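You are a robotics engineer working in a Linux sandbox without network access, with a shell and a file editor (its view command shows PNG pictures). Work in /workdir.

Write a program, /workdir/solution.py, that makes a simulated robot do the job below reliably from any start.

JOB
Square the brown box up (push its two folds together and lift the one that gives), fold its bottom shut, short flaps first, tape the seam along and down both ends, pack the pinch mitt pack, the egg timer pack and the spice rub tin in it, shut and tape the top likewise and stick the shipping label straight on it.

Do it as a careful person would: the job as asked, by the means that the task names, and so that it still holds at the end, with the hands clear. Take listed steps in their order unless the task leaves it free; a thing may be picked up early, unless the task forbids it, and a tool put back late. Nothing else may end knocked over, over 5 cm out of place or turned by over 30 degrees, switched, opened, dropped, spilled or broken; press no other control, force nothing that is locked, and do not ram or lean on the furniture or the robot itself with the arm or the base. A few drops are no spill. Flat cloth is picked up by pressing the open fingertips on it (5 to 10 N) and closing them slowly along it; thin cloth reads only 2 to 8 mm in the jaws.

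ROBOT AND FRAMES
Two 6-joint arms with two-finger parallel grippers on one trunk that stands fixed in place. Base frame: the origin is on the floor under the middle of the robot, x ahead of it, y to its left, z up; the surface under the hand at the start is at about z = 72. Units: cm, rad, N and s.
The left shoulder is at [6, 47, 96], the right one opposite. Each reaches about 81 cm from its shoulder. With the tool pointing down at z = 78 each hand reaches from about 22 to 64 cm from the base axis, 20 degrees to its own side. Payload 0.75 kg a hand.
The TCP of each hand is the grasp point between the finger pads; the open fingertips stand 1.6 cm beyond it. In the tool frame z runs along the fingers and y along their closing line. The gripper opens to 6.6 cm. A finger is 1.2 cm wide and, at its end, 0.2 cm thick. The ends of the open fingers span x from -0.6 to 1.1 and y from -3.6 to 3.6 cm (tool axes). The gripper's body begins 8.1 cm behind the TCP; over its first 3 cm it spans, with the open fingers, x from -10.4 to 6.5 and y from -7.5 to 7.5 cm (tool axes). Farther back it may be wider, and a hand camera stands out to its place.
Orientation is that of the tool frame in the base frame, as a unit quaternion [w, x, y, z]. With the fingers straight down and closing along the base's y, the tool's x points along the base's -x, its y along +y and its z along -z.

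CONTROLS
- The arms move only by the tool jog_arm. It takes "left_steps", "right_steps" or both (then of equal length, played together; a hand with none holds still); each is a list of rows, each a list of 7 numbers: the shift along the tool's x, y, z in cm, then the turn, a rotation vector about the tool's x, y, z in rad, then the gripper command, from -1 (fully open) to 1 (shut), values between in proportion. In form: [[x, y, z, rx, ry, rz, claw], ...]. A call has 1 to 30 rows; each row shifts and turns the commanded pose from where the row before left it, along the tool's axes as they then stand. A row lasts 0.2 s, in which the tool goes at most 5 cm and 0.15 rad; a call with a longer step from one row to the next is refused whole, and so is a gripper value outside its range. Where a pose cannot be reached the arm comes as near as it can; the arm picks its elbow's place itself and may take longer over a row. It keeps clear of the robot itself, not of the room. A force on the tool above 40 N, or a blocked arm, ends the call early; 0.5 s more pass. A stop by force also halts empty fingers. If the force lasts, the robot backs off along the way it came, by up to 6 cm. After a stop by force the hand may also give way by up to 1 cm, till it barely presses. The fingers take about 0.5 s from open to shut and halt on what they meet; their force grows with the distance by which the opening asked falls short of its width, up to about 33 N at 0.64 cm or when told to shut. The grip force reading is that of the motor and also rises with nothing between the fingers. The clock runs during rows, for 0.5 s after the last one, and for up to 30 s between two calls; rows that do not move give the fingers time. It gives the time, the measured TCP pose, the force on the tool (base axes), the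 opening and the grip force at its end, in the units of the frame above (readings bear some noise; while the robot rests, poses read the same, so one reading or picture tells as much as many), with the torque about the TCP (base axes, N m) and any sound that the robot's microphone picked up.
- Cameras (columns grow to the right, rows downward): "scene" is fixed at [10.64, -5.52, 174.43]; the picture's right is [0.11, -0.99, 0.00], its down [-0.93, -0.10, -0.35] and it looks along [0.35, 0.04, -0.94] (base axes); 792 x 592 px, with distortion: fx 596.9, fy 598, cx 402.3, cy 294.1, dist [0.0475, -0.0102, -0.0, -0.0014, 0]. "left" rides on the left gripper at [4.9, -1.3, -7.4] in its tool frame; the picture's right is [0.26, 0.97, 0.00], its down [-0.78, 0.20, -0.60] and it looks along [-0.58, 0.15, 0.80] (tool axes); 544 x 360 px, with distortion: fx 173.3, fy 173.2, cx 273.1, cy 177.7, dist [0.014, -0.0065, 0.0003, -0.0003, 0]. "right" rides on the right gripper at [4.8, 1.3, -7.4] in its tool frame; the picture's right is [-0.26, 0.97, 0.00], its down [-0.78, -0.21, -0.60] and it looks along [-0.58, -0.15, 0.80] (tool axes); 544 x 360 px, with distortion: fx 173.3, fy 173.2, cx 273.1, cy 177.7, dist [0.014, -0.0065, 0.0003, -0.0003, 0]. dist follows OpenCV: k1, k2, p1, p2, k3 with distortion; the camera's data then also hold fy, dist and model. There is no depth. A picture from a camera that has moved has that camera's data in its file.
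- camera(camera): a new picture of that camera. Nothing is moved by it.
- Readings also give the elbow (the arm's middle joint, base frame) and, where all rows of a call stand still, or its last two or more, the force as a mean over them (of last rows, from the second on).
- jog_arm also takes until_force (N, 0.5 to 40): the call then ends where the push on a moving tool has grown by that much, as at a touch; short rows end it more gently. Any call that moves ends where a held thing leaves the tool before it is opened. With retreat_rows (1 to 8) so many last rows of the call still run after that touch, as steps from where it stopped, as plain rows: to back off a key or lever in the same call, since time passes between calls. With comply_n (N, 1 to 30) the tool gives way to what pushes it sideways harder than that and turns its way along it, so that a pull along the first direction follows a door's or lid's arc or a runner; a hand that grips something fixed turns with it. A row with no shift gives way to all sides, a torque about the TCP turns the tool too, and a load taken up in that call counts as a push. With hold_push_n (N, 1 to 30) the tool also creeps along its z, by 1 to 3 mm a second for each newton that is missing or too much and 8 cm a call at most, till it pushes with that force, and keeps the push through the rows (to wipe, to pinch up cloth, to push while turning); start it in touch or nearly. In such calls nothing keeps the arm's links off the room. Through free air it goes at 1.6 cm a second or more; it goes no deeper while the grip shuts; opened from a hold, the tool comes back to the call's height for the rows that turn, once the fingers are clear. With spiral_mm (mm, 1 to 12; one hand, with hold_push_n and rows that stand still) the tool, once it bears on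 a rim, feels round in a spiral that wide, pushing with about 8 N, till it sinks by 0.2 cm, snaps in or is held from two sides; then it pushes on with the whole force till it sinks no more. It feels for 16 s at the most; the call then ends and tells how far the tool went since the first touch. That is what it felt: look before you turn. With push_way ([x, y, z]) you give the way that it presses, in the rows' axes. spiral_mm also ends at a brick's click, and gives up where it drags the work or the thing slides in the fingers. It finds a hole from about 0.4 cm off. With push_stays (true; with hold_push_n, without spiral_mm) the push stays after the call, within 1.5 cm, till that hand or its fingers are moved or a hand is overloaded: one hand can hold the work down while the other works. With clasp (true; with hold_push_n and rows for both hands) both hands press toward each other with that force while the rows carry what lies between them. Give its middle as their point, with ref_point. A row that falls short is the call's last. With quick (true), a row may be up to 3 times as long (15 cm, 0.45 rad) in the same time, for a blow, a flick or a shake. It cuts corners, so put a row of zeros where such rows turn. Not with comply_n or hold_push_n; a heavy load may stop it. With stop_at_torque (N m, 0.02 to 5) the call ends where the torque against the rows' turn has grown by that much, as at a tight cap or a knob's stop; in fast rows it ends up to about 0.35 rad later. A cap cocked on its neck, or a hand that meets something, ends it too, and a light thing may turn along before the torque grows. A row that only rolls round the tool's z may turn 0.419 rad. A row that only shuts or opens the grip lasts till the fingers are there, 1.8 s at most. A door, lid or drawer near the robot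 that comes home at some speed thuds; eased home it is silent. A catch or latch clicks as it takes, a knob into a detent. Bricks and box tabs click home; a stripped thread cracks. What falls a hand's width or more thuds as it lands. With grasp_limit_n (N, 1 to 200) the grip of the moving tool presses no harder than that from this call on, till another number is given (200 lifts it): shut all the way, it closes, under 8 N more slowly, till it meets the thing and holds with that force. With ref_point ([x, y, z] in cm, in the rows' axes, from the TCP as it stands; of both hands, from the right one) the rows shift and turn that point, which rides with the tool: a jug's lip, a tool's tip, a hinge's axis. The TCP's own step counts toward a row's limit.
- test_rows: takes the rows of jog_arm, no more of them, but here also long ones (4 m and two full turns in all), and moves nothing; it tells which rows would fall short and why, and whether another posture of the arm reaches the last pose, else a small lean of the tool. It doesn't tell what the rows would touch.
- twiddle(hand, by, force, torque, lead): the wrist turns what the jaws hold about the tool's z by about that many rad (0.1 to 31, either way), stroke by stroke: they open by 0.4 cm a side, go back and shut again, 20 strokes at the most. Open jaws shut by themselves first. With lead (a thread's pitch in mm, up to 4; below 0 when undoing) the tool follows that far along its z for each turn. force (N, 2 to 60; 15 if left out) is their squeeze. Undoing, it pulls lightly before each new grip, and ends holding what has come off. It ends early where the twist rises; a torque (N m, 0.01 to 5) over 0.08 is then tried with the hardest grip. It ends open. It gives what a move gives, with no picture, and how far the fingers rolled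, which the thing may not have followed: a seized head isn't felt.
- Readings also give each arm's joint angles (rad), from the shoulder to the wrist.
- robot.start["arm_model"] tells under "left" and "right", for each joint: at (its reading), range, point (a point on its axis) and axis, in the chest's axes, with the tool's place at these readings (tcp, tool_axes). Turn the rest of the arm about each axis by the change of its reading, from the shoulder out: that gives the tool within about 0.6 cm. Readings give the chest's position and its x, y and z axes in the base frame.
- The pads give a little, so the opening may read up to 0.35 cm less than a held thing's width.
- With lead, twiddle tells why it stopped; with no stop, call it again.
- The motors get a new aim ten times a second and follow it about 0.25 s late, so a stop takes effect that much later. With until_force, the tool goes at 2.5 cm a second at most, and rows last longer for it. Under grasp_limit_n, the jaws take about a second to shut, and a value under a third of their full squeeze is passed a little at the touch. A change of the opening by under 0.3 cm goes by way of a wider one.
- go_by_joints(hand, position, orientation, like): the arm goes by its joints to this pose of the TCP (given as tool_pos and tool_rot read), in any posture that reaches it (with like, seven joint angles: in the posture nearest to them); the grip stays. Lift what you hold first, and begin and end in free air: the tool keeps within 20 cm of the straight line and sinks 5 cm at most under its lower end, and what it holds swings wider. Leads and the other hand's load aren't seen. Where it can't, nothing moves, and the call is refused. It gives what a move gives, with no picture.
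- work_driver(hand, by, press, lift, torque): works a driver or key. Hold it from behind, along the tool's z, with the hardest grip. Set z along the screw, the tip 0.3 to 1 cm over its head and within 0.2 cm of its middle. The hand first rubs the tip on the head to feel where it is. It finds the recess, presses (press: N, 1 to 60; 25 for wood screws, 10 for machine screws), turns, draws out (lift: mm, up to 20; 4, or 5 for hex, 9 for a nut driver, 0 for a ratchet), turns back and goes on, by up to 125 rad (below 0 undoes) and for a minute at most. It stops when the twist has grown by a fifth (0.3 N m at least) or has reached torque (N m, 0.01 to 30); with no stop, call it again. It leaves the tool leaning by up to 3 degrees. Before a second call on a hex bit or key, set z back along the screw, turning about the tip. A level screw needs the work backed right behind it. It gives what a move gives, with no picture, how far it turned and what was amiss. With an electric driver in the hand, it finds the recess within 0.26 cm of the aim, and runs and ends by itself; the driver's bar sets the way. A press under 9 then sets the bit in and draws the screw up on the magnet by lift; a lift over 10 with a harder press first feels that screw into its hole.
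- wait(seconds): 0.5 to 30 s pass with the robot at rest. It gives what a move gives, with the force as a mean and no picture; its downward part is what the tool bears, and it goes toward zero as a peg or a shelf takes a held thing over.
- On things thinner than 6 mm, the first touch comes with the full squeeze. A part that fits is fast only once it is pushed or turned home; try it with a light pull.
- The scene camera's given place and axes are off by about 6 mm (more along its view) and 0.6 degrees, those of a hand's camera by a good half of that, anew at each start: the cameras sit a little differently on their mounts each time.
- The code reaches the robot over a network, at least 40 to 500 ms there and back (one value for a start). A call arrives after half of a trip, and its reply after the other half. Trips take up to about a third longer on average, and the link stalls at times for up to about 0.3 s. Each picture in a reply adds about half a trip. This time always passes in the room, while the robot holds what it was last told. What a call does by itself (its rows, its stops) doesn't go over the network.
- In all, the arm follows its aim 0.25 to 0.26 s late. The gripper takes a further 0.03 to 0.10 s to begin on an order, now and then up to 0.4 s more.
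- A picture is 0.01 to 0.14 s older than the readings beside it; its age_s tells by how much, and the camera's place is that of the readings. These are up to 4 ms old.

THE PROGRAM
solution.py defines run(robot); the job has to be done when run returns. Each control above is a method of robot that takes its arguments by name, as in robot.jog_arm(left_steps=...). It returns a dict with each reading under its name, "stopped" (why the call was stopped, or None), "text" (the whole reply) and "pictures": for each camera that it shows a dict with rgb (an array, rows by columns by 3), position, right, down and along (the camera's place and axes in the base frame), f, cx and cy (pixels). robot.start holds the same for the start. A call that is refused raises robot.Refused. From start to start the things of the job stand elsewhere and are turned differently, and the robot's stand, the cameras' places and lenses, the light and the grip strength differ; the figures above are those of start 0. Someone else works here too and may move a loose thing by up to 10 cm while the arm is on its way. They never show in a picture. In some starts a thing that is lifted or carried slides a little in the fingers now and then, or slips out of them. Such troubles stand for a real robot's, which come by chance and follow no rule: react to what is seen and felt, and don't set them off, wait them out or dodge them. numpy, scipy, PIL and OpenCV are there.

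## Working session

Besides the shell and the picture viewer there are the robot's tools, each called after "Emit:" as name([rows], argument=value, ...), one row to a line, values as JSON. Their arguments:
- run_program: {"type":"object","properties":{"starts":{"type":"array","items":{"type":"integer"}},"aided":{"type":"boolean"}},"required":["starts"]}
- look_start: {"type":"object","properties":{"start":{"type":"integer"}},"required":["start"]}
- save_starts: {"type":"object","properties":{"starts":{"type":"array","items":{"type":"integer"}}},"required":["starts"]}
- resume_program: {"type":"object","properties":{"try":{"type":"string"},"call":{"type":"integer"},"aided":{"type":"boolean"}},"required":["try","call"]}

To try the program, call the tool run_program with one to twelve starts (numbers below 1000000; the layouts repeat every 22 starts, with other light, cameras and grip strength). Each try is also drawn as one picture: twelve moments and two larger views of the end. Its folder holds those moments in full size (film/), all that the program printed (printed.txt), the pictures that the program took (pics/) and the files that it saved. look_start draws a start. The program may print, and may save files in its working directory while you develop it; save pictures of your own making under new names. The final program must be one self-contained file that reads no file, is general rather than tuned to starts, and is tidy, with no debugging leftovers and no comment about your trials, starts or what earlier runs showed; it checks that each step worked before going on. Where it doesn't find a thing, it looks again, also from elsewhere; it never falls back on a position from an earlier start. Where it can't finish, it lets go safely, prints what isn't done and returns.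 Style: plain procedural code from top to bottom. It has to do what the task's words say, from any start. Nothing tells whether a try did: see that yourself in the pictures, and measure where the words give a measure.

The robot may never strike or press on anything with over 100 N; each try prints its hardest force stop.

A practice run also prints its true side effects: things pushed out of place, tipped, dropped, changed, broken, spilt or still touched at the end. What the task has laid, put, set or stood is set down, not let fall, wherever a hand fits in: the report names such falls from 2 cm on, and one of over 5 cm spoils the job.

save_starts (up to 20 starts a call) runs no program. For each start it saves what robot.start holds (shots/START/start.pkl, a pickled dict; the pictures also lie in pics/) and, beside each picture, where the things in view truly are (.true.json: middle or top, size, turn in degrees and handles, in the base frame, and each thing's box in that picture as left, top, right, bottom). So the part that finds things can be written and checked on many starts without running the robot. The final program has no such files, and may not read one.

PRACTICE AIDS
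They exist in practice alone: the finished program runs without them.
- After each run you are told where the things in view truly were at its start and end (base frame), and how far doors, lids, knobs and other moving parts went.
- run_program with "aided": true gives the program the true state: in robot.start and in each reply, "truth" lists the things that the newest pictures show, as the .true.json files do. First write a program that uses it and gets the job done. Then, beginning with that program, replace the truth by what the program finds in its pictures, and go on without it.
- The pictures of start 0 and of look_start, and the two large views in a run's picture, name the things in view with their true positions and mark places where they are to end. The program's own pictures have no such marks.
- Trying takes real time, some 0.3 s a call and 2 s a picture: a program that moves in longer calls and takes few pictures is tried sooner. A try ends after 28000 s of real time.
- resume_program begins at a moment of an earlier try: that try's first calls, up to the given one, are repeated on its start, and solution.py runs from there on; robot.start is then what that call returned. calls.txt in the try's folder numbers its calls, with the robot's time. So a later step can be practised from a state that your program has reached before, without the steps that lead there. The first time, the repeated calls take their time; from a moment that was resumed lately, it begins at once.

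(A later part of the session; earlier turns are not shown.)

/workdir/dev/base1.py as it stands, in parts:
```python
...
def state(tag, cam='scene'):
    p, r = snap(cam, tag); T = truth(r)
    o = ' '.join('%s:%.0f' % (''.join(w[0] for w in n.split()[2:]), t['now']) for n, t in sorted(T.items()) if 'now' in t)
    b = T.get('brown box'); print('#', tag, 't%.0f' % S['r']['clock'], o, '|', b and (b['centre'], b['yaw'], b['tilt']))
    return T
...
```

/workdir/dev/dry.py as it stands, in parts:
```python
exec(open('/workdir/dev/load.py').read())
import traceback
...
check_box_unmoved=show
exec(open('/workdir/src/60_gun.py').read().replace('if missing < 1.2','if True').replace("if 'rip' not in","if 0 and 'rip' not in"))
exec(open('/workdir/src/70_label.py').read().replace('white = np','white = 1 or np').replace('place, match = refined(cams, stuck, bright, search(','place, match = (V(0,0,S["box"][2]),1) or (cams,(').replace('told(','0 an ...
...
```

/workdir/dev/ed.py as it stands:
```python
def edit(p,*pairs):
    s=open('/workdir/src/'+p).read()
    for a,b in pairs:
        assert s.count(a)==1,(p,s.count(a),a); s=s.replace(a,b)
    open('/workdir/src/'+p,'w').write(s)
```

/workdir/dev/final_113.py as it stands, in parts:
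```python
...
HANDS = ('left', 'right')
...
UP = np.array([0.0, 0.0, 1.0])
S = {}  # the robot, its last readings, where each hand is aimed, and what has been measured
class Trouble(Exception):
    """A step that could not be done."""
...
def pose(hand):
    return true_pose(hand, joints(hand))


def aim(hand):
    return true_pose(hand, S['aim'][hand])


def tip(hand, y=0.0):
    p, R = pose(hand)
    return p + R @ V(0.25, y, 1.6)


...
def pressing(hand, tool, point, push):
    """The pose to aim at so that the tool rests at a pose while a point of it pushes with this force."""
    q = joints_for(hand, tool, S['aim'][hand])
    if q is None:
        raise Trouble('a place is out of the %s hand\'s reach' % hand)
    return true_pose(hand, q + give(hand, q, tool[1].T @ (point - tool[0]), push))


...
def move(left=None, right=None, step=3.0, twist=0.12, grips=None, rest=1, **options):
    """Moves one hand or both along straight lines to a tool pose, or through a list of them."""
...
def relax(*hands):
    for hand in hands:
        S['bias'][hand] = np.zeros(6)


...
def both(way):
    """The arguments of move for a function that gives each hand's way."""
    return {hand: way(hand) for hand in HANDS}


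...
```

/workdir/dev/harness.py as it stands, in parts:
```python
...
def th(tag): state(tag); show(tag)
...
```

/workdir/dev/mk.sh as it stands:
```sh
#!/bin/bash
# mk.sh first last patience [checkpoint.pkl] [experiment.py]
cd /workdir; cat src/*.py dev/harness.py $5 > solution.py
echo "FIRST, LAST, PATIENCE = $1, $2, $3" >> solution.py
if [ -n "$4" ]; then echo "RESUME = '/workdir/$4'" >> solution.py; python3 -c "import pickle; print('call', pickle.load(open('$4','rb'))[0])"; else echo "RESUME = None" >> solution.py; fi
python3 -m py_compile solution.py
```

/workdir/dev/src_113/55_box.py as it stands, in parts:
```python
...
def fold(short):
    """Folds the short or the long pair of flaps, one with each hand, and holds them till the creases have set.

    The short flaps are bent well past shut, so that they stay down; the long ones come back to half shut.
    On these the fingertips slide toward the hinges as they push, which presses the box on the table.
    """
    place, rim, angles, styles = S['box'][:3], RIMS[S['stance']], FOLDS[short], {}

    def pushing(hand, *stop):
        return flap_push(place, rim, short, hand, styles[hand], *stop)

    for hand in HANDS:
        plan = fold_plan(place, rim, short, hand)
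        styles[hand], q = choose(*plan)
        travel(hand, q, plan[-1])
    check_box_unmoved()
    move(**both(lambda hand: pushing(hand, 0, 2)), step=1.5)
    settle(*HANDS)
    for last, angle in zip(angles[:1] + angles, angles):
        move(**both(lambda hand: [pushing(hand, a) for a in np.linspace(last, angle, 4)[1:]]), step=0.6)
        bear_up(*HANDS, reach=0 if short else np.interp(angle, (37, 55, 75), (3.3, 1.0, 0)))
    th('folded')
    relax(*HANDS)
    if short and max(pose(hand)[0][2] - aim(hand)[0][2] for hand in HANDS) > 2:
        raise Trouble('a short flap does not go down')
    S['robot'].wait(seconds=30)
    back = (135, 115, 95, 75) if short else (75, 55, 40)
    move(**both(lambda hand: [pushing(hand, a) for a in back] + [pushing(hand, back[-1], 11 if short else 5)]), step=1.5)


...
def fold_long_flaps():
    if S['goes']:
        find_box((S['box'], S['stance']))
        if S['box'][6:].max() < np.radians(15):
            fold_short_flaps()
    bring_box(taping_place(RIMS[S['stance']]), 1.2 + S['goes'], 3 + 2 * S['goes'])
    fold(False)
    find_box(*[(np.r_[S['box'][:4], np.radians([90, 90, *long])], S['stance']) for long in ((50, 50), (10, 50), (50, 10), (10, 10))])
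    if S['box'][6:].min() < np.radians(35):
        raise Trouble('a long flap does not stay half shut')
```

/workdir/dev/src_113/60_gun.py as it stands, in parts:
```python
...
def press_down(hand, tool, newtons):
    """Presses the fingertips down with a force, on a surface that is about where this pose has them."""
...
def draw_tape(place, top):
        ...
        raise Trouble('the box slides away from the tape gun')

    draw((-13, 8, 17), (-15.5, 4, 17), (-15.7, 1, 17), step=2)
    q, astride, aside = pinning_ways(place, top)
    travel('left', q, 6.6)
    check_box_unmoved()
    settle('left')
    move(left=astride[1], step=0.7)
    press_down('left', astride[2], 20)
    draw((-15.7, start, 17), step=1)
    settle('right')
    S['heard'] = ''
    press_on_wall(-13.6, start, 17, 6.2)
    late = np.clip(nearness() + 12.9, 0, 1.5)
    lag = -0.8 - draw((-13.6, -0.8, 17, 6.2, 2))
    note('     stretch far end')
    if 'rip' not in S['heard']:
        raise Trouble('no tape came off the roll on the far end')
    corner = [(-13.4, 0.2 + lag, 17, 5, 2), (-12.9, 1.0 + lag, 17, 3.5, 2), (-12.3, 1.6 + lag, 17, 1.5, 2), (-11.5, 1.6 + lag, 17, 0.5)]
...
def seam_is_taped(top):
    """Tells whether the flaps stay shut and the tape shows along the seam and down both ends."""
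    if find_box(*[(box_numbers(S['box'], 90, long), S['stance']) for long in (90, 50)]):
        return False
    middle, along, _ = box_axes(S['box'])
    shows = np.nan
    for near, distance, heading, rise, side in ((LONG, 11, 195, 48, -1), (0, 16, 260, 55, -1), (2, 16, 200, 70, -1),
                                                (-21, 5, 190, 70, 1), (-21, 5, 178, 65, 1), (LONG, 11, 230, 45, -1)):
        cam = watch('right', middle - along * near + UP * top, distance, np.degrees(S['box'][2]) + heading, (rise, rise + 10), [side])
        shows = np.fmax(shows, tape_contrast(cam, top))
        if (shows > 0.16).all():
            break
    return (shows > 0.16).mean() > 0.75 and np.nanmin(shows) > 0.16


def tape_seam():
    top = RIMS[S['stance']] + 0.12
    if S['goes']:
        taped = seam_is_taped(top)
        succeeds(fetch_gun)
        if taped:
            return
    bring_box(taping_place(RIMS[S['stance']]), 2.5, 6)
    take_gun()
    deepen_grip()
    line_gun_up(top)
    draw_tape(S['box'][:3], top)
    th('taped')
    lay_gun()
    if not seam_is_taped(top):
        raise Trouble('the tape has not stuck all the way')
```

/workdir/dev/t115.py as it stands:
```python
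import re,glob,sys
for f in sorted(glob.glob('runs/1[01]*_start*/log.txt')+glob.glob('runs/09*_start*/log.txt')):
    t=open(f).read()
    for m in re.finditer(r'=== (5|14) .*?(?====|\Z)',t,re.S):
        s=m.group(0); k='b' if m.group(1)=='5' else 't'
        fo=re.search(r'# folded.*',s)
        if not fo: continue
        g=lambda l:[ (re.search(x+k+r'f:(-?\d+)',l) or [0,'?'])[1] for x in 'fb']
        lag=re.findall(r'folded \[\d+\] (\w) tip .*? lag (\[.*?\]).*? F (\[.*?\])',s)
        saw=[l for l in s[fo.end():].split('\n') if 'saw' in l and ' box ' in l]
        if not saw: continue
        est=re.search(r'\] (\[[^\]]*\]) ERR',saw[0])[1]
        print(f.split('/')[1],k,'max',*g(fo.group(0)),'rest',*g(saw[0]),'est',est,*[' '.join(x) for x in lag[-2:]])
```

```bash
cd /workdir && cat > /tmp/e.py <<'EOF'
import sys; sys.path.insert(0,'/workdir/dev'); from ed import edit
edit('55_box.py',
("""    th('folded')
    relax(*HANDS)
    if short and max(pose(hand)[0][2] - aim(hand)[0][2] for hand in HANDS) > 2:
        raise Trouble('a short flap does not go down')
""","""    relax(*HANDS)
    if not short:
        move(**both(lambda hand: pressing(hand, aim(hand), tip(hand), -UP * 11)), step=0.4)
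    elif max(pose(hand)[0][2] - aim(hand)[0][2] for hand in HANDS) > 2:
        raise Trouble('a short flap does not go down')
    th('folded')
"""),
("""    if S['box'][6:].min() < np.radians(35):
""","""    if S['box'][6:].min() < np.radians(47 - 4 * S['goes']):
"""))
edit('60_gun.py',
("""        if taped:
            return
""","""        if taped:
            return
        if S['box'][6:].min() < np.radians(45 + 5 * S['goes']):
            fold_long_flaps()
"""),
("""    return (shows > 0.16).mean() > 0.75 and np.nanmin(shows) > 0.16
""","""    return (shows > 0.16).mean() > 0.75 and (shows <= 0.16).sum() < 3
"""),
("""    press_down('left', astride[2], 20)
""","""    press_down('left', astride[2], 20)
    state('pinned', 'left', 'scene')
"""))
EOF
python3 /tmp/e.py; cat dev/build.py; sed -n 1,149p src/55_box.py
```

```text
"""Builds the final solution.py from src: drops the development calls."""
import ast,glob,re,sys
text=''.join(open(f).read() for f in sorted(glob.glob('/workdir/src/*.py')))
DEV={'note','show','state','th','told','tight','checkpoint','peek'}
tree=ast.parse(text); drop=set()
for node in ast.walk(tree):
    if isinstance(node,ast.Expr) and isinstance(node.value,ast.Call) and getattr(node.value.func,'id','') in DEV:
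        drop|=set(range(node.lineno,node.end_lineno+1))
out=''.join(l for i,l in enumerate(text.splitlines(True),1) if i not in drop)
tree=ast.parse(out)
names={n.id for n in ast.walk(tree) if isinstance(n,ast.Name)}
assert not names&(DEV|{'H','traceback','sys','pickle'}), names&(DEV|{'H','traceback','sys','pickle'})
# unused definitions and variables
loads={n.id for n in ast.walk(tree) if isinstance(n,ast.Name) and isinstance(n.ctx,ast.Load)}
for n in tree.body:
    if isinstance(n,ast.FunctionDef) and n.name not in loads and n.name!='run': print('unused function',n.name)
    if isinstance(n,ast.Assign):
        for t in ast.walk(n):
            if isinstance(t,ast.Name) and isinstance(t.ctx,ast.Store) and t.id not in loads: print('unused constant',t.id)
for f in ast.walk(tree):
    if isinstance(f,ast.FunctionDef):
        L={n.id for n in ast.walk(f) if isinstance(n,ast.Name) and isinstance(n.ctx,ast.Load)}
        for n in ast.walk(f):
            if isinstance(n,ast.Name) and isinstance(n.ctx,ast.Store) and n.id not in L and n.id!='_': print('unused variable',f.name,n.id)
        for a in f.args.args:
            if a.arg not in L: print('unused argument',f.name,a.arg)
print('long lines',sum(len(l)>140 for l in out.splitlines()),'lines',len(out.splitlines()))
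open(sys.argv[1] if len(sys.argv)>1 else '/workdir/solution.py','w').write(out)


# ---------------------------------------------------------------- turning the box and creasing its flaps

RIMS = {'upside down': 18.3, 'upright': 10.5}  # how high the hinges of the upper flaps are
CROSSWISE = V(0, 0, -np.pi / 2)


def footprint(place, near=LONG, far=LONG, half=WIDE):
    """Points round the foot of the box, and a little way up its walls."""
    R, at = standing(place)
    ring = edge_points(ring_edges(rectangle(-near, far, -half, half)), 2)[0]
    ring = np.vstack([ring, rectangle(-near, far, -half, half)]) @ R.T + at
    return np.vstack([ring + UP * z for z in (0.4, 6)])


def best_place(wanted, xs, ys, headings, ease_at, margin=2.0):
    """The place nearest to a wanted one where the box stands free and the arms work with ease, or else the best."""
    places = [V(x, y, np.radians(heading)) for x in xs for y in ys for heading in headings]
    around, best = room(['table', 'box']), (0, None)
    for place in sorted(places, key=lambda place: np.linalg.norm((place - wanted) * V(1, 1, 25))):
        free = clearance(footprint(place), around) / margin
        if free > best[0] + 0.03:
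            best = max(best, (min(free, ease_at(place)), place), key=lambda entry: entry[0])
        if best[0] > 0.8:
            break
    if best[1] is None:
        raise Trouble('there is no room for the box')
    note('   place', round(best[0], 2), best[1][:2], np.degrees(best[1][2]).round())
    return best[1]


def wall_grasp(hand, style, point, heading, swing, out):
    """An open hand with one fingertip so far out from a point and the other, which keeps the wall square, a little more."""
    lean, offset, side = style
    along = rz(heading)[:, 0]
    outward = along * SIDE[hand]
    radial = UP * cosd(swing + offset) + np.cross(UP, along) * sind(swing + offset)
    spread = np.cross(radial, along)
    R = turn(np.cross(spread, outward), 3) @ frame(-outward * cosd(lean) - radial * sind(lean), side * SIDE[hand] * spread)
    return at_tip(point + outward * out, R, -3.4 * side * SIDE[hand])


def clasp_plan(hand, stops):
    """The arguments of choose for one hand's way through stops, the arguments of wall_grasp."""
    styles = [(lean, offset, side) for lean in (40, 48, 32, 24) for offset in (0, -12, 12) for side in (1, -1)]
    return hand, lambda style: [wall_grasp(hand, style, *stop) for stop in stops], styles, ['box'], 6.6


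def clasp_along(stops, legs):
    """Clasps the box by its long walls with both open hands and takes it through stops.

    Each leg tells up to which stop a move goes, and at what pace.
    """
    ways, first = {}, 2
    for hand in HANDS:
        plan = clasp_plan(hand, stops)
        style, q = choose(*plan)
        travel(hand, q, 6.6)
        ways[hand] = plan[1](style)
    check_box_unmoved()
    move(**both(lambda hand: ways[hand][1]), step=1.5)
    settle(*HANDS)
    for last, step in legs:
        move(**both(lambda hand: ways[hand][first:last + 1]), step=step, twist=0.1)
        th('clasp %d' % last)
        first = last + 1


def turning_stops(place, goal, start, end, near, low=0.0):
    """The stops that clasp the box, let it swing near end up as it rises, and set it down at goal.

    start and end tell how far it reaches below its middle before and after; the fingertips are so much
    nearer and lower than the middle, so that it hangs straight under them.
    """
    def stop(angle, lift, out):
        at = place + (goal - place) * angle / 90 + CROSSWISE
        middle, _, across = box_axes(at)
        height = (start - low) * cosd(angle) + (end + near) * sind(angle)
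        point = middle - across * np.interp(angle, (0, 90), (near, low)) + UP * (height + lift)
        return point, at[2], angle - 45, WIDE + 0.4 + out

    top = np.hypot(start - low, end + near) - end - near + 1.5
    stops = [stop(0, 0, 4.5), stop(0, 0, 2), stop(0, 0, -1.3)] + [stop(angle, 1.5, -1.3) for angle in range(10, 61, 10)]
    return stops + [stop(75, top + 0.3, -1.3), stop(90, top, -1.3), stop(90, -0.2, -1.3), stop(90, -0.2, 2.5)]


def shove_box(goal):
    """Slides the box to a place between both hands."""
    def stop(place, out):
        return box_axes(place)[0] + UP * (RIMS[S['stance']] - 3.5), place[2] - np.pi / 2, 0, WIDE + 0.4 + out

    stops = [stop(S['box'], out) for out in (4.5, 2, -1.5)] + [stop(goal, -1.5), stop(goal, 2.5)]
    clasp_along(stops, ((2, 0.6), (3, 0.8), (4, 0.6)))


def tip_up(place, goal):
    """Pinches the upper near flap of the lying box, tips the box up over its far edge, and stands it at goal."""
    ends = [np.r_[(box_axes(at)[0] + box_axes(at)[2] * far)[:2], at[2]] for at, far in ((place, HIGH + FLAP), (goal, -WIDE))]

    def pinch(style, angle, share=1, lift=0):
        pitch, swing, side = style
        R, edge = standing(ends[0] + (ends[1] - ends[0]) * share, lift)
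        point = edge + R @ turn((1, 0, 0), -angle) @ V(0, 2 - 2 * (HIGH + FLAP), 2 * WIDE - 0.2)
        return at_tip(point, R @ turn((1, 0, 0), -max(angle, pitch)) @ frame(V(-sind(swing), cosd(swing), 0), UP * side))

    def way(style):
        stops = ((0, 0, 0), (8, 0, 0), (16, 0, 0), (24, 0.05, 1), (32, 0.25, 2.5), (42, 0.55, 2.5), (52, 0.85, 2.5), (60, 1, 2),
                 (64,), (72,), (81,), (90,))
        tools = [pinch(style, *stop) for stop in stops]
        return [shifted(tools[0], -tools[0][1][:, 2] * 5), *tools, shifted(tools[-1], -tools[-1][1][:, 2] * 6)]

    styles = [(pitch, swing, side) for pitch in (15, 22, 30) for swing in (30, 15, 38, 0) for side in (1, -1)]
    styles += [(30, 50, 1), (30, -15, -1)]
    style, q = choose('right', way, styles, ['box'], 4.0)
    tools = way(style)
    park('left')
    travel('right', q, 4.0)
    check_box_unmoved()
    settle('right')
    move(right=tools[1], step=1)
    set_grip('right', 1.7)
    move(right=tools[2:4], step=1)
    set_grip('right', 0)
    th('pinched')
    check_grip('right', 'flap', 0.1, 1.5)
    move(right=tools[4:9], step=1.2, twist=0.08)
    th('tip 60')
    move(right=tools[9:-1], step=0.8, twist=0.08)
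    th('tip 90')
    set_grip('right', 4.0)
    move(right=tools[-1], step=1.5)


def turn_box(goal, stance, action):
    """Turns the box a quarter over into a stance, unless an earlier go has done so."""
    before, after = (S['box'], S['stance']), (box_numbers(goal), stance)
    if S['goes'] and find_box(before, after):
        return
    action(S['box'][:3], goal)
    if find_box(after, before):
        raise Trouble('the box did not turn over')


def stand_upside_down():
    turn_box(short_flap_place(RIMS['upside down']), 'upside down', tip_up)


def quarter_turn(stance, x, *measures):
```

```bash
cd /workdir && dev/mk.sh 0 17 5
```

```text
(no output)
```

Emit:
run_program(starts=[416,376,135,438,409,413], aided=true)

```text
start 416: the program ran to its end; ended at 1539 s after 730 calls; force stops 0; side effects: none; picture: runs/115_start416/film.png
truly, at the start (base frame, cm): pinch mitt pack middle [36.7, 0.6, 74.4], turned 11.0 degrees; brown box inside top [24.1, -32.5, 80.3], turned -68.0 degrees; egg timer pack middle [34.5, 9.3, 74.2], turned 14.0 degrees; spice rub tin middle [32.2, 18.2, 74.4], turned 14.0 degrees; shipping label middle [53.8, 2.1, 79.5], turned -79.0 degrees; prize tray middle [34.5, 9.3, 72.4], turned 14.0 degrees; brown box front top flap middle [36.8, -27.5, 72.2], turned to 0.0 degrees (shut 90.0, open 0.0); brown box back top flap middle [42.7, -42.3, 73.1], turned to 0.0 degrees (shut 90.0, open 0.0); brown box left top flap middle [34.9, -23.9, 72.8], turned to 0.0 degrees (shut 90.0, open 0.0); brown box back wall middle [34.2, -45.7, 73.1], turned to 178.0 degrees (shut 90.0, open 0.0); brown box left wall middle [26.8, -27.1, 72.8], turned to 2.0 degrees (shut 90.0, open 0.0); label feeder middle [56.3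, 2.6, 75.7], turned -79.0 degrees; brown box front bottom flap middle [19.8, -34.2, 72.2], turned to 0.0 degrees (shut 90.0, open 0.0); brown box back bottom flap middle [25.7, -49.1, 73.1], turned to 0.0 degrees (shut 90.0, open 0.0); brown box left bottom flap middle [18.7, -30.3, 72.8], turned to 0.0 degrees (shut 90.0, open 0.0); red tape gun middle [34.4, -64.6, 74.9], turned 7.0 degrees
truly, at the end (base frame, cm): brown box middle [40.9, -9.4, 77.2], turned 2.0 degrees; shipping label middle [41.0, -13.8, 82.6], turned -88.0 degrees; brown box back top flap middle [41.3, -21.7, 82.3], turned to 90.0 degrees (shut 90.0, open 0.0); brown box left top flap middle [33.0, -17.8, 81.9], turned to 90.0 degrees (shut 90.0, open 0.0); brown box back wall middle [41.4, -25.8, 77.2], turned to 90.1 degrees (shut 90.0, open 0.0); brown box left wall middle [29.0, -18.0, 77.2], turned to 89.9 degrees (shut 90.0, open 0.0); brown box front top flap middle [41.0, -13.5, 82.3], turned to 90.3 degrees (shut 90.0, open 0.0); brown box right top flap middle [49.3, -17.4, 81.9], turned to 90.0 degrees (shut 90.0, open 0.0); brown box right wall middle [53.3, -17.3, 77.2], turned to 89.9 degrees (shut 90.0, open 0.0); prize tray middle [34.5, 9.3, 72.4], turned 14.0 degrees; red tape gun middle [34.7, -64.9, 74.9], turned 9.0 degrees
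truly, parts that move: brown box front top flap turns from 90 (shut) to 0 (open) degrees: 0 at the start, -1.3 to 90.3 on the way, 90.3 at the end; brown box back top flap turns from 90 (shut) to 0 (open) degrees: 0 at the start, -2.2 to 90.3 on the way, 90 at the end; brown box left top flap turns from 90 (shut) to 0 (open) degrees: 0 at the start, 0 to 135.7 on the way, 90 at the end; brown box back wall turns from 90 (shut) to 0 (open) degrees: 178 at the start, 45.1 to 178 on the way, 90.1 at the end; brown box left wall turns from 90 (shut) to 0 (open) degrees: 2 at the start, 2 to 134.9 on the way, 89.9 at the end; brown box front bottom flap turns from 90 (shut) to 0 (open) degrees: 0 at the start, 0 to 90.3 on the way, 90 at the end; brown box back bottom flap turns from 90 (shut) to 0 (open) degrees: 0 at the start, -7.7 to 90.3 on the way, 90 at the end; brown box left bottom flap turns from 90 (shut) to 0 (open) degrees: 0 at the start, 0 to 135.8 on the way, 89.7 at the end
The box is packed, taped and labelled.

start 376: the program ran to its end; ended at 1531 s after 722 calls; force stops 0; side effects: none; picture: runs/115_start376/film.png
truly, at the start (base frame, cm): brown box middle [42.2, -13.0, 72.2], turned -94.0 degrees; pinch mitt pack middle [35.6, 18.2, 74.4], turned -26.0 degrees; brown box inside top [37.7, -12.7, 80.3], turned -94.0 degrees; egg timer pack middle [39.0, 26.5, 74.2], turned -22.0 degrees; spice rub tin middle [42.5, 35.0, 74.4], turned -22.0 degrees; shipping label middle [63.4, 14.7, 79.5], turned -59.0 degrees; brown box left bottom flap middle [33.7, -8.4, 72.8], turned to 0.0 degrees (shut 90.0, open 0.0); brown box front bottom flap middle [33.0, -12.4, 72.2], turned to 0.0 degrees (shut 90.0, open 0.0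); brown box left wall middle [42.4, -9.0, 72.8], turned to 2.0 degrees (shut 90.0, open 0.0); prize tray middle [39.0, 26.5, 72.4], turned -22.0 degrees; brown box back bottom flap middle [32.0, -28.3, 73.1], turned to 0.0 degrees (shut 90.0, open 0.0); brown box left top flap middle [51.2, -9.6, 72.8], turned to 0.0 degrees (shut 90.0, open 0.0); brown box front top flap middle [51.3, -13.6, 72.2], turned to 0.0 degrees (shut 90.0, open 0.0); brown box back wall middle [41.1, -28.9, 73.1], turned to 178.0 degrees (shut 90.0, open 0.0); label feeder middle [65.6, 16.0, 75.7], turned -59.0 degrees; brown box back top flap middle [50.2, -29.5, 73.1], turned to 0.0 degrees (shut 90.0, open 0.0)
truly, at the end (base frame, cm): brown box middle [42.3, -6.2, 77.2], turned 2.0 degrees; shipping label middle [42.4, -10.4, 82.5], turned -88.0 degrees; brown box back top flap middle [42.6, -18.5, 82.3], turned to 90.0 degrees (shut 90.0, open 0.0); brown box left top flap middle [34.4, -14.7, 81.9], turned to 90.0 degrees (shut 90.0, open 0.0); brown box back wall middle [42.8, -22.6, 77.2], turned to 90.1 degrees (shut 90.0, open 0.0); brown box left wall middle [30.3, -14.8, 77.2], turned to 89.9 degrees (shut 90.0, open 0.0); prize tray middle [39.0, 26.5, 72.4], turned -22.0 degrees; brown box front top flap middle [42.4, -10.3, 82.3], turned to 90.3 degrees (shut 90.0, open 0.0); brown box right top flap middle [50.6, -14.2, 81.9], turned to 90.0 degrees (shut 90.0, open 0.0); red tape gun middle [40.5, -53.5, 74.9], turned 30.0 degrees; brown box right wall middle [54.7, -14.1, 77.2], turned to 89.9 degrees (shut 90.0, open 0.0)
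truly, parts that move: brown box left bottom flap turns from 90 (shut) to 0 (open) degrees: 0 at the start, 0 to 136.6 on the way, 89.8 at the end; brown box front bottom flap turns from 90 (shut) to 0 (open) degrees: 0 at the start, 0 to 90.3 on the way, 90 at the end; brown box left wall turns from 90 (shut) to 0 (open) degrees: 2 at the start, 2 to 135 on the way, 89.9 at the end; brown box back bottom flap turns from 90 (shut) to 0 (open) degrees: 0 at the start, -7.9 to 90.3 on the way, 90 at the end; brown box left top flap turns from 90 (shut) to 0 (open) degrees: 0 at the start, 0 to 136.2 on the way, 90 at the end; brown box front top flap turns from 90 (shut) to 0 (open) degrees: 0 at the start, -1.8 to 90.3 on the way, 90.3 at the end; brown box back wall turns from 90 (shut) to 0 (open) degrees: 178 at the start, 45 to 178 on the way, 90.1 at the end; brown box back top flap turns from 90 (shut) to 0 (open) degrees: 0 at the start, -1.3 to 90.3 on the way, 90 at the end
Trouble: the spice rub tin has been moved
The box is packed, taped and labelled.

start 135: the program ran to its end; ended at 1776 s after 743 calls; force stops 0; side effects: none; picture: runs/115_start135/film.png
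truly, at the start (base frame, cm): brown box middle [39.9, -10.9, 72.2], turned -73.0 degrees; pinch mitt pack middle [47.4, 15.0, 74.4], turned 37.0 degrees; brown box inside top [35.6, -12.2, 80.3], turned -73.0 degrees; egg timer pack middle [41.5, 21.8, 74.2], turned 41.0 degrees; spice rub tin middle [35.5, 28.8, 74.4], turned 41.0 degrees; shipping label middle [66.6, 18.3, 79.5], turned -83.0 degrees; brown box left wall middle [38.7, -7.0, 72.8], turned to 2.0 degrees (shut 90.0, open 0.0); brown box left bottom flap middle [30.3, -9.6, 72.8], turned to 0.0 degrees (shut 90.0, open 0.0); brown box front bottom flap middle [31.1, -13.6, 72.2], turned to 0.0 degrees (shut 90.0, open 0.0); brown box left top flap middle [47.0, -4.4, 72.8], turned to 0.0 degrees (shut 90.0, open 0.0); brown box front top flap middle [48.6, -8.1, 72.2], turned to 0.0 degrees (shut 90.0, open 0.0); brown box back wall middle [44.6, -26.1, 73.1], turned to 178.0 degrees (shut 90.0, open 0.0); brown box back bottom flap middle [35.9, -28.8, 73.1], turned to 0.0 degrees (shut 90.0, open 0.0); brown box back top flap middle [53.4, -23.4, 73.1], turned to 0.0 degrees (shut 90.0, open 0.0); prize tray middle [41.5, 21.8, 72.4], turned 41.0 degrees; brown box right wall middle [45.9, -30.0, 72.5], turned to 2.0 degrees (shut 90.0, open 0.0)
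truly, at the end (base frame, cm): brown box middle [40.4, -6.8, 77.2], turned 2.0 degrees; shipping label middle [40.3, -10.9, 82.5], turned -88.0 degrees; brown box back top flap middle [40.8, -19.1, 82.3], turned to 89.9 degrees (shut 90.0, open 0.0); brown box left top flap middle [32.6, -15.2, 81.9], turned to 90.0 degrees (shut 90.0, open 0.0); brown box back wall middle [41.0, -23.1, 77.2], turned to 90.0 degrees (shut 90.0, open 0.0); brown box left wall middle [28.5, -15.4, 77.2], turned to 90.0 degrees (shut 90.0, open 0.0); brown box front top flap middle [40.6, -10.8, 82.3], turned to 90.3 degrees (shut 90.0, open 0.0); prize tray middle [41.5, 21.8, 72.4], turned 41.0 degrees; red tape gun middle [42.5, -49.8, 74.9], turned -9.0 degrees; brown box back bottom flap middle [40.8, -19.1, 72.2], turned to 90.0 degrees (shut 90.0, open 0.0); brown box right wall middle [52.9, -14.6, 77.2], turned to 90.0 degrees (shut 90.0, open 0.0)
truly, parts that move: brown box left wall turns from 90 (shut) to 0 (open) degrees: 2 at the start, 2 to 135 on the way, 90 at the end; brown box left bottom flap turns from 90 (shut) to 0 (open) degrees: 0 at the start, 0 to 136.2 on the way, 89.7 at the end; brown box front bottom flap turns from 90 (shut) to 0 (open) degrees: 0 at the start, -0.1 to 90.3 on the way, 90 at the end; brown box left top flap turns from 90 (shut) to 0 (open) degrees: 0 at the start, 0 to 135.8 on the way, 90 at the end; brown box front top flap turns from 90 (shut) to 0 (open) degrees: 0 at the start, -2.1 to 90.3 on the way, 90.3 at the end; brown box back wall turns from 90 (shut) to 0 (open) degrees: 178 at the start, 45 to 178 on the way, 90 at the end; brown box back bottom flap turns from 90 (shut) to 0 (open) degrees: 0 at the start, -5.8 to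 90.3 on the way, 90 at the end; brown box back top flap turns from 90 (shut) to 0 (open) degrees: 0 at the start, -1.7 to 90.3 on the way, 89.9 at the end
Trouble: the spice rub tin has been moved
The box is packed, taped and labelled.

start 438: the program ran to its end; ended at 1732 s after 799 calls; force stops 0; side effects: none; picture: runs/115_start438/film.png
truly, at the start (base frame, cm): brown box middle [28.3, -30.8, 72.2], turned -68.0 degrees; pinch mitt pack middle [36.7, 0.6, 74.4], turned 11.0 degrees; brown box inside top [24.1, -32.5, 80.3], turned -68.0 degrees; egg timer pack middle [34.5, 9.3, 74.2], turned 14.0 degrees; spice rub tin middle [32.2, 18.2, 74.4], turned 14.0 degrees; shipping label middle [53.8, 2.1, 79.5], turned -79.0 degrees; prize tray middle [34.5, 9.3, 72.4], turned 14.0 degrees; brown box back top flap middle [42.7, -42.3, 73.1], turned to 0.0 degrees (shut 90.0, open 0.0); brown box back wall middle [34.2, -45.7, 73.1], turned to 178.0 degrees (shut 90.0, open 0.0); brown box front top flap middle [36.8, -27.5, 72.2], turned to 0.0 degrees (shut 90.0, open 0.0); brown box left top flap middle [34.9, -23.9, 72.8], turned to 0.0 degrees (shut 90.0, open 0.0); brown box left wall middle [26.8, -27.1, 72.8], turned to 2.0 degrees (shut 90.0, open 0.0); label feeder middle [56.3, 2.6, 75.7], turned -79.0 degrees; brown box back bottom flap middle [25.7, -49.1, 73.1], turned to 0.0 degrees (shut 90.0, open 0.0); brown box front bottom flap middle [19.8, -34.2, 72.2], turned to 0.0 degrees (shut 90.0, open 0.0); brown box left bottom flap middle [18.7, -30.3, 72.8], turned to 0.0 degrees (shut 90.0, open 0.0)
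truly, at the end (base frame, cm): brown box middle [40.3, -8.9, 77.2], turned 2.0 degrees; shipping label middle [40.4, -13.1, 82.5], turned -89.0 degrees; brown box back top flap middle [40.6, -21.2, 82.3], turned to 89.9 degrees (shut 90.0, open 0.0); brown box left top flap middle [32.4, -17.3, 81.9], turned to 90.0 degrees (shut 90.0, open 0.0); brown box back wall middle [40.7, -25.2, 77.2], turned to 90.1 degrees (shut 90.0, open 0.0); brown box left wall middle [28.3, -17.4, 77.2], turned to 89.9 degrees (shut 90.0, open 0.0); brown box front top flap middle [40.4, -12.9, 82.3], turned to 90.3 degrees (shut 90.0, open 0.0); brown box right top flap middle [48.6, -16.8, 81.9], turned to 90.0 degrees (shut 90.0, open 0.0); brown box right wall middle [52.7, -16.7, 77.2], turned to 89.9 degrees (shut 90.0, open 0.0); prize tray middle [34.5, 9.3, 72.4], turned 14.0 degrees; red tape gun middle [33.8, -65.1, 74.9], turned 5.0 degrees
truly, parts that move: brown box back top flap turns from 90 (shut) to 0 (open) degrees: 0 at the start, -1.7 to 90.3 on the way, 89.9 at the end; brown box back wall turns from 90 (shut) to 0 (open) degrees: 178 at the start, 45 to 178 on the way, 90.1 at the end; brown box front top flap turns from 90 (shut) to 0 (open) degrees: 0 at the start, -2.5 to 90.3 on the way, 90.3 at the end; brown box left top flap turns from 90 (shut) to 0 (open) degrees: 0 at the start, 0 to 136 on the way, 90 at the end; brown box left wall turns from 90 (shut) to 0 (open) degrees: 2 at the start, 2 to 135 on the way, 89.9 at the end; brown box back bottom flap turns from 90 (shut) to 0 (open) degrees: 0 at the start, -6.5 to 90.3 on the way, 90 at the end; brown box front bottom flap turns from 90 (shut) to 0 (open) degrees: 0 at the start, 0 to 90.3 on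 the way, 90 at the end; brown box left bottom flap turns from 90 (shut) to 0 (open) degrees: 0 at the start, 0 to 135.9 on the way, 89.8 at the end
Trouble: the box does not stay square
The box is packed, taped and labelled.

start 409: the program ran to its end; ended at 1645 s after 731 calls; force stops 0; side effects: none; picture: runs/115_start409/film.png
truly, at the start (base frame, cm): pinch mitt pack middle [33.4, 18.0, 74.4], turned -101.0 degrees; brown box inside top [39.9, -10.1, 80.3], turned -112.0 degrees; egg timer pack middle [42.3, 16.8, 74.2], turned -98.0 degrees; spice rub tin middle [51.5, 15.5, 74.4], turned -98.0 degrees; shipping label middle [65.9, 12.0, 79.5], turned -74.0 degrees; brown box front bottom flap middle [35.6, -8.3, 72.2], turned to -0.0 degrees (shut 90.0, open 0.0); brown box back bottom flap middle [29.5, -23.1, 73.1], turned to 0.1 degrees (shut 90.0, open 0.0); brown box left bottom flap middle [37.4, -4.8, 72.8], turned to 0.1 degrees (shut 90.0, open 0.0); brown box back wall middle [37.9, -26.6, 73.1], turned to 178.0 degrees (shut 90.0, open 0.0); brown box left wall middle [45.5, -8.1, 72.8], turned to 2.0 degrees (shut 90.0, open 0.0); brown box front top flap middle [52.5, -15.3, 72.2], turned to -0.0 degrees (shut 90.0, open 0.0); prize tray middle [42.3, 16.8, 72.4], turned -98.0 degrees; brown box left top flap middle [53.6, -11.4, 72.8], turned to 0.1 degrees (shut 90.0, open 0.0); brown box back top flap middle [46.4, -30.1, 73.1], turned to 0.1 degrees (shut 90.0, open 0.0)
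truly, at the end (base frame, cm): brown box middle [40.7, -6.1, 77.2], turned 5.0 degrees; shipping label middle [40.9, -10.1, 82.5], turned -86.0 degrees; brown box back top flap middle [41.7, -18.3, 82.3], turned to 89.9 degrees (shut 90.0, open 0.0); brown box left top flap middle [33.2, -14.9, 81.9], turned to 90.0 degrees (shut 90.0, open 0.0); brown box back wall middle [42.0, -22.4, 77.2], turned to 90.2 degrees (shut 90.0, open 0.0); brown box left wall middle [29.2, -15.2, 77.2], turned to 89.8 degrees (shut 90.0, open 0.0); brown box front top flap middle [41.0, -10.1, 82.3], turned to 90.3 degrees (shut 90.0, open 0.0); brown box right top flap middle [49.4, -13.6, 81.9], turned to 90.0 degrees (shut 90.0, open 0.0); prize tray middle [42.3, 16.8, 72.4], turned -98.0 degrees; red tape gun middle [43.7, -58.0, 74.9], turned 4.0 degrees; brown box right wall middle [53.5, -13.3, 77.2], turned to 89.8 degrees (shut 90.0, open 0.0)
truly, parts that move: brown box front bottom flap turns from 90 (shut) to 0 (open) degrees: -0 at the start, -0.3 to 90.3 on the way, 90 at the end; brown box back bottom flap turns from 90 (shut) to 0 (open) degrees: 0.1 at the start, -6.4 to 90.3 on the way, 90 at the end; brown box left bottom flap turns from 90 (shut) to 0 (open) degrees: 0.1 at the start, 0.1 to 136.7 on the way, 89.7 at the end; brown box back wall turns from 90 (shut) to 0 (open) degrees: 178 at the start, 45 to 178 on the way, 90.2 at the end; brown box left wall turns from 90 (shut) to 0 (open) degrees: 2 at the start, 2 to 135 on the way, 89.8 at the end; brown box front top flap turns from 90 (shut) to 0 (open) degrees: -0 at the start, -2.2 to 90.3 on the way, 90.3 at the end; brown box left top flap turns from 90 (shut) to 0 (open) degrees: 0.1 at the start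, 0 to 136.6 on the way, 90 at the end; brown box back top flap turns from 90 (shut) to 0 (open) degrees: 0.1 at the start, -1.5 to 90.3 on the way, 89.9 at the end
Trouble: the spice rub tin has been moved
The box is packed, taped and labelled.

start 413: the program ran to its end; ended at 1697 s after 719 calls; force stops 0; side effects: none; picture: runs/115_start413/film.png
truly, at the start (base frame, cm): brown box middle [38.9, -15.8, 72.2], turned -63.0 degrees; pinch mitt pack middle [35.0, 11.3, 74.4], turned -95.0 degrees; brown box inside top [35.0, -17.8, 80.3], turned -63.0 degrees; egg timer pack middle [44.0, 11.1, 74.2], turned -91.0 degrees; spice rub tin middle [53.2, 10.9, 74.4], turned -91.0 degrees; shipping label middle [66.2, 19.0, 79.5], turned -119.0 degrees; brown box back wall middle [46.1, -30.1, 73.1], turned to 178.0 degrees (shut 90.0, open 0.0); prize tray middle [44.0, 11.1, 72.4], turned -91.0 degrees; brown box left wall middle [37.2, -12.2, 72.8], turned to 2.0 degrees (shut 90.0, open 0.0); brown box back bottom flap middle [37.9, -34.2, 73.1], turned to 0.0 degrees (shut 90.0, open 0.0); brown box front bottom flap middle [30.8, -19.9, 72.2], turned to 0.0 degrees (shut 90.0, open 0.0); brown box back top flap middle [54.3, -26.1, 73.1], turned to 0.0 degrees (shut 90.0, open 0.0); brown box front top flap middle [47.1, -11.7, 72.2], turned to 0.0 degrees (shut 90.0, open 0.0); brown box left bottom flap middle [29.3, -16.2, 72.8], turned to 0.0 degrees (shut 90.0, open 0.0); brown box left top flap middle [45.0, -8.3, 72.8], turned to 0.0 degrees (shut 90.0, open 0.0); brown box right wall middle [47.9, -33.7, 72.5], turned to 2.0 degrees (shut 90.0, open 0.0)
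truly, at the end (base frame, cm): brown box middle [40.0, -5.6, 77.2], turned 4.0 degrees; shipping label middle [40.4, -9.9, 82.5], turned -86.0 degrees; brown box back top flap middle [40.9, -17.9, 82.3], turned to 89.9 degrees (shut 90.0, open 0.0); brown box left top flap middle [32.5, -14.4, 81.9], turned to 90.0 degrees (shut 90.0, open 0.0); brown box back wall middle [41.2, -21.9, 77.2], turned to 90.1 degrees (shut 90.0, open 0.0); brown box left wall middle [28.5, -14.7, 77.2], turned to 89.9 degrees (shut 90.0, open 0.0); brown box front top flap middle [40.3, -9.6, 82.3], turned to 90.3 degrees (shut 90.0, open 0.0); brown box right top flap middle [48.7, -13.1, 81.9], turned to 90.0 degrees (shut 90.0, open 0.0); brown box back bottom flap middle [40.9, -17.9, 72.2], turned to 90.0 degrees (shut 90.0, open 0.0); red tape gun middle [42.5, -52.6, 74.9], turned -1.0 degrees; brown box right wall middle [52.8, -12.8, 77.2], turned to 89.9 degrees (shut 90.0, open 0.0); prize tray middle [44.0, 11.1, 72.4], turned -91.0 degrees
truly, parts that move: brown box back wall turns from 90 (shut) to 0 (open) degrees: 178 at the start, 45 to 178 on the way, 90.1 at the end; brown box left wall turns from 90 (shut) to 0 (open) degrees: 2 at the start, 2 to 135 on the way, 89.9 at the end; brown box back bottom flap turns from 90 (shut) to 0 (open) degrees: 0 at the start, -2.8 to 90.3 on the way, 90 at the end; brown box front bottom flap turns from 90 (shut) to 0 (open) degrees: 0 at the start, -1 to 90.3 on the way, 90 at the end; brown box back top flap turns from 90 (shut) to 0 (open) degrees: 0 at the start, -1.6 to 90.3 on the way, 89.9 at the end; brown box front top flap turns from 90 (shut) to 0 (open) degrees: 0 at the start, -0.3 to 90.3 on the way, 90.3 at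 the end; brown box left bottom flap turns from 90 (shut) to 0 (open) degrees: 0 at the start, 0 to 136.3 on the way, 89.7 at the end; brown box left top flap turns from 90 (shut) to 0 (open) degrees: 0 at the start, 0 to 136.3 on the way, 90 at the end
The box is packed, taped and labelled.
```

```bash
cd /workdir && python3 dev/t115.py | sed 's/  */ /g' | grep ^115 | cut -c1-150; grep -h "# pinned" runs/115_*/log.txt | sed -E 's/ (lw|rw|bw):[0-9]+//g' | cut -c1-140; grep -c "   tape " runs/115_*/log.txt; grep "   tape " runs/115_start376/log.txt | tail -5; grep -n "=== 2 " -A60 runs/115_start438/log.txt | grep -v "tight\|choose" | cut -c1-170 | head -64
```

```text
115_start135 b max 90 90 rest 53 53 est [ 1. 85. 84. 56. 54.] l [ 0.4 -0.59 2.82] [ 6. -6. 17.] r [0.53 0.38 1.16] [ 1. 1. 13.]
115_start135 t max 90 90 rest 53 53 est [ 0. 89. 87. 54. 53.] l [ 0.66 -0.68 2.73] [ 3. -2. 15.] r [0.52 0.3 0.96] [6. 4. 8.]
115_start376 b max 90 90 rest 53 53 est [ 1. 89. 82. 53. 53.] l [ 0.08 -0.69 2.49] [-5. 8. 13.] r [0.57 0.42 1.29] [-4. -1. 14.]
115_start376 t max 90 90 rest 53 53 est [ 0. 88. 83. 53. 53.] l [ 0.55 -0.8 2.4 ] [-5. 7. 13.] r [0.6 0.51 1.11] [ 7. 3. 12.]
115_start409 b max 90 90 rest 53 53 est [ 0. 88. 82. 53. 53.] l [ 0.21 -0.6 2.26] [-6. 5. 12.] r [0.33 0.56 1.19] [-2. -1. 15.]
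115_start409 t max 90 90 rest 53 53 est [ 0. 88. 83. 53. 53.] l [ 0.37 -0.78 2.18] [-6. 6. 13.] r [0.65 0.53 1.04] [ 4. 2. 10.]
115_start413 b max 90 90 rest 53 53 est [ 1. 88. 86. 56. 54.] l [ 0.28 -0.65 2.6 ] [ 1. -1. 16.] r [0.28 0.39 0.91] [-2. -0. 10.]
115_start413 t max 90 90 rest 53 53 est [ 0. 90. 88. 54. 54.] l [ 0.63 -0.84 2.48] [ 1. -2. 13.] r [0.49 0.4 0.75] [10. 4. 9.]
115_start416 b max 90 90 rest 53 53 est [ 1. 88. 84. 53. 53.] l [ 0.06 -0.55 2.32] [-7. 10. 10.] r [0.31 0.4 0.78] [ 1. 4. 10.]
115_start416 t max 90 90 rest 53 53 est [ 0. 88. 83. 54. 53.] l [ 0.39 -0.72 2.1 ] [-2. 3. 12.] r [0.39 0.33 0.69] [4. 2. 8.]
115_start438 b max 90 90 rest 53 53 est [ 1. 85. 83. 53. 53.] l [ 0.17 -0.65 2.51] [-8. 10. 12.] r [0.42 0.54 1.42] [ 7. 1. 18.]
115_start438 t max 90 90 rest 53 53 est [ 0. 88. 83. 54. 54.] l [ 0.51 -0.75 2.32] [ 8. -10. 11.] r [0.94 0.2 1.21] [ 5. 1. 13.]
# pinned [253] t614 bbf:90 fbf:90 ftf:1 lbf:90 ltf:0 rbf:90 rtf:0 | ([40.0, -22.1, 85.1], 1.0, 90)
# pinned [653] t1538 bbf:90 btf:90 ftf:90 ltf:90 rtf:90 | ([40.2, -6.7, 77.2], 2.0, 90)
# pinned [228] t490 bbf:90 fbf:90 ftf:1 lbf:90 ltf:0 rbf:90 | ([41.2, -22.2, 85.1], 2.0, 90)
# pinned [636] t1324 btf:90 ftf:90 ltf:90 rbf:90 rtf:90 | ([41.8, -6.4, 77.2], 2.0, 90)
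# pinned [251] t574 bbf:90 fbf:90 lbf:90 ltf:0 rbf:90 | ([40.6, -21.8, 85.1], 2.0, 90)
# pinned [642] t1423 btf:90 ftf:90 ltf:90 rbf:90 rtf:90 | ([40.6, -6.1, 77.2], 4.0, 90)
# pinned [264] t622 bbf:90 fbf:90 ftf:-0 lbf:90 ltf:0 rbf:90 rtf:-0 | ([39.8, -21.4, 85.1], 2.0, 90)
# pinned [633] t1468 bbf:90 btf:90 ftf:90 ltf:90 rtf:90 | ([39.9, -5.4, 77.2], 4.0, 90)
# pinned [304] t625 bbf:90 fbf:90 lbf:90 ltf:0 rbf:90 rtf:-0 | ([40.5, -25.8, 85.1], 2.0, 90)
# pinned [645] t1330 btf:90 ftf:90 ltf:90 rbf:90 rtf:90 | ([40.9, -9.4, 77.2], 2.0, 90)
# pinned [374] t807 bbf:90 fbf:90 lbf:90 ltf:0 rbf:90 rtf:-0 | ([39.8, -24.9, 85.1], 2.0, 90)
# pinned [710] t1515 btf:90 ftf:90 ltf:90 rbf:90 rtf:90 | ([40.0, -9.0, 77.2], 2.0, 90)
runs/115_start135/log.txt:8
runs/115_start376/log.txt:8
runs/115_start409/log.txt:8
runs/115_start413/log.txt:8
runs/115_start416/log.txt:8
runs/115_start438/log.txt:8
   tape 271 [-0.18  0.19  0.  ] 0 0 0 0 0 0 0 | 50 46 44 42 39 | 0 0 0 0 0 0 0 0 0 52 50 66 |
   tape 673 [-0.25 -0.13 -0.  ] 45 43 43 43 44 42 44 | 0 0 0 0 0 | 13 20 27 37 43 39 34 26 12 44 62 39 |
   tape 675 [-0.08 -0.06  0.01] 0 0 0 0 0 0 0 | 0 0 0 0 0 | 0 0 0 79 78 80 77 77 77 73 74 0 |
   tape 677 [-0.08 -0.09 -0.  ] 0 0 0 0 0 0 0 | 0 0 0 0 0 | 74 68 61 48 23 12 15 15 11 13 18 18 |
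   tape 679 [-0.16  0.11  0.  ] 0 0 0 0 0 0 0 | 33 30 27 26 23 | 0 0 0 0 0 0 0 0 0 48 47 53 |
25:=== 2 square the box up go 0 call 51 t93 cpu 9
26-   saw [57] flat [ 28.53 -31.04 -68.75]  ERR [ 0.23 -0.24 -0.75] [463.     0.86] 
27-   berth [ 34.   -21.    -1.57] -90.0 0.6272534018932012 -1.2058566161202418
29-     unmoved flat box 0.54 0.54 [0. 0. 0.]
30-   sunk {'right': np.float64(0.0)}
31-   sunk {'right': np.float64(0.0)}
32-dragged [66] r tip [ 41.91 -28.44  73.71] lag [ 0.41 -0.43  0.43] [-0. -0. -1.] F [-9. -7.  9.] gap 0.0
33-   saw [73] flat [ 31.15 -27.21 -61.64]  ERR [ 0.35 -0.11 -0.64] [486.     0.93] 
34-   berth [ 34.   -21.    -1.57] -90.0 0.6400535795361888 -0.5834670138316722
37-     unmoved flat box 0.65 0.65 [0. 0. 0.]
38-   sunk {'left': np.float64(0.21157854124868436), 'right': np.float64(0.0)}
39-   sunk {'left': np.float64(0.21225718002391147), 'right': np.float64(0.0)}
40-dragged [85] l tip [ 38.76 -10.1   72.91] lag [-0.85 -1.2   1.18] [-1. -0. -1.] F [ 10. -21.  -2.] gap 0.02
41-dragged [85] r tip [ 43.2  -34.78  73.72] lag [0.85 0.14 0.72] [ 1. -2. -0.] F [12.  4.  1.] gap 0.0
42-   saw [92] flat [ 34.14 -21.35 -88.96]  ERR [ 0.44 -0.15  0.04] [507.     0.98] 
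43-   anchor (np.float64(-13.947363156939094), (30, 20, 240, 0), np.float64(89.3142031183327))
45-     unmoved flat box 0.82 0.82 [0. 0. 0.]
46-   floor [0.87 0.44] [-7.  1.  6.]
47-   floor [0.84 0.26] [-10.  -1.  23.]
48-   floor [0.82 0.25] [-12.  -1.  28.]
49-   floor [0.79 0.25] [-12.  -1.  29.]
50-   floor [0.77 0.25] [-12.  -1.  29.]
51-# rise [111] t213 bbf:0 btf:0 bw:178 fbf:0 ftf:0 lbf:0 ltf:0 lw:2 | ([34.1, -18.3, 76.0], -89.0, 19)
52-rise [111] l tip [33.64 -9.81 73.63] lag [1.24 0.13 0.63] [-1. -0.  1.] F [-5. 15. 17.] gap 0.0
53-rise [111] r tip [ 34.69 -42.26  86.49] lag [ 0.11  1.89 -0.06] [-2. -1. -2.] F [ -0. -15.  -6.] gap 5.23
54-   span 37.07408274951704
55-   call 113 ['stopped in row 11 (right hand): the arm was blocked (hand on something outside); the commanded pose is now the measured one']
56-     bend 0.55 [-0.27  0.13 -0.26] [ 2. -0.  1.]
57-     bend 0.55 [-0.17  0.02 -0.24] [-2. -2. -6.]
58-     bend 0.55 [-0.12 -0.01 -0.15] [-6. -2. -3.]
59-     bend 0.55 [-0.25 -0.17 -0.38] [-8. -3.  0.]
60-     bend 0.55 [-0.39 -0.16 -0.62] [-1. -1.  4.]
61-# upright [119] t228 bbf:0 btf:0 bw:178 fbf:-0 ftf:0 lbf:0 ltf:0 lw:2 | ([34.5, -18.9, 72.2], -88.0, 0)
62-upright [119] l tip [33.84 -9.67 73.79] lag [1.44 0.27 0.79] [-1. -0.  1.] F [ 1. -1.  0.] gap 0.0
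63-upright [119] r tip [ 33.94 -33.64  88.81] lag [-0.12 -0.02 -0.16] [ 0.  0. -0.] F [-1. -1.  4.] gap 5.03
64-     bend 0.55 [-0.44 -0.21 -0.68] [-9. -4.  1.]
65-     bend 0.55 [-0.4  -0.29 -0.63] [-8. -5.  1.]
66-     bend 0.55 [-0.36 -0.21 -0.64] [-9. -4.  0.]
67-     bend 0.55 [-0.33 -0.29 -0.68] [-8. -5.  1.]
68-     bend 0.55 [-0.25 -0.11 -0.46] [-9. -5.  0.]
69-     bend 0.55 [-0.16 -0.17 -0.47] [-8. -5. -0.]
70-     bend 0.55 [-0.2  -0.12 -0.5 ] [-7. -5.  1.]
71-     bend 0.55 [-0.18 -0.01 -0.34] [-4. -4.  2.]
72-# over [130] t247 bbf:0 btf:0 bw:178 fbf:-0 ftf:0 lbf:0 ltf:0 lw:2 | ([34.5, -18.9, 72.2], -88.0, 0)
73-over [130] l tip [ 29.67  34.99 102.46] lag [0.33 0.74 0.4 ] [-0. -0.  1.] F [ 5. -3.  1.] gap 0.0
74-over [130] r tip [ 33.95 -21.84  85.61] lag [0.02 0.17 0.1 ] [ 0. -0.  0.] F [-4. -4.  2.] gap 5.03
75-   saw [138] box [ 34.77 -18.97 -89.23] [85.  0.  1. -7. -1.] ERR [ 0.07  7.93 89.34] [0.15 0.21 0.32 0.39 0.93 0.94] bbf:0 btf:0 bw:178 fbf:-0 ftf:0 lbf:0 ltf:0 lw:2
76-TROUBLE 138 Trouble the box does not stay square [('open_box', 1541)]
77:=== 2 square the box up go 1 call 145 t291 cpu 20
78-   saw [151] box [ 34.84 -19.2  -89.19] [85.  3.  0. -6. -3.] ERR [ 0.14  7.7  89.37] [0.16 0.18 0.37 0.46 0.92 0.92] bbf:0 btf:0 bw:178 fbf:-0 ftf:0 lbf:0 ltf:0 lw:2
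79-   saw [158] flat [ 34.88 -19.14 -88.7 ]  ERR [ 0.38 -0.24 -0.7 ] [527.     0.98] 
80-   berth [ 34.   -21.    -1.57] -90.0 0.7194754273536362 0.060834071202696266
83-     unmoved flat box 0.71 0.71 [0. 0. 0.]
84-   sunk {'left': np.float64(0.31454552220145615), 'right': np.float64(0.0)}
85-   sunk {'left': np.float64(0.33460984108965874), 'right': np.float64(0.0)}
86-dragged [170] l tip [ 29.8  -12.23  72.91] lag [ 1.25 -0.08  0.99] [-1. -1.  1.] F [-4. 16. 10.] gap 0.0
87-dragged [170] r tip [ 43.19 -35.02  73.72] lag [0.57 0.66 0.71] [ 1. -1.  1.] F [10.  6.  1.] gap 0.01
88-   saw [177] flat [ 34.08 -21.08 -88.82]  ERR [ 0.38 -0.18 -0.82] [512.     0.99] 
89-   anchor (np.float64(-15.257598273458242), (22, 0, 150, 0), np.float64(86.55592666822976))
91-     unmoved flat box 0.77 0.77 [0. 0. 0.]
92-   floor [-0.15  0.37] [-7.  1.  6.]
93-   floor [-0.17  0.24] [-11.  -0.  22.]
94-   floor [-0.18  0.23] [-15.   0.  27.]
95-   floor [-0.18  0.23] [-15.  -0.  27.]
```

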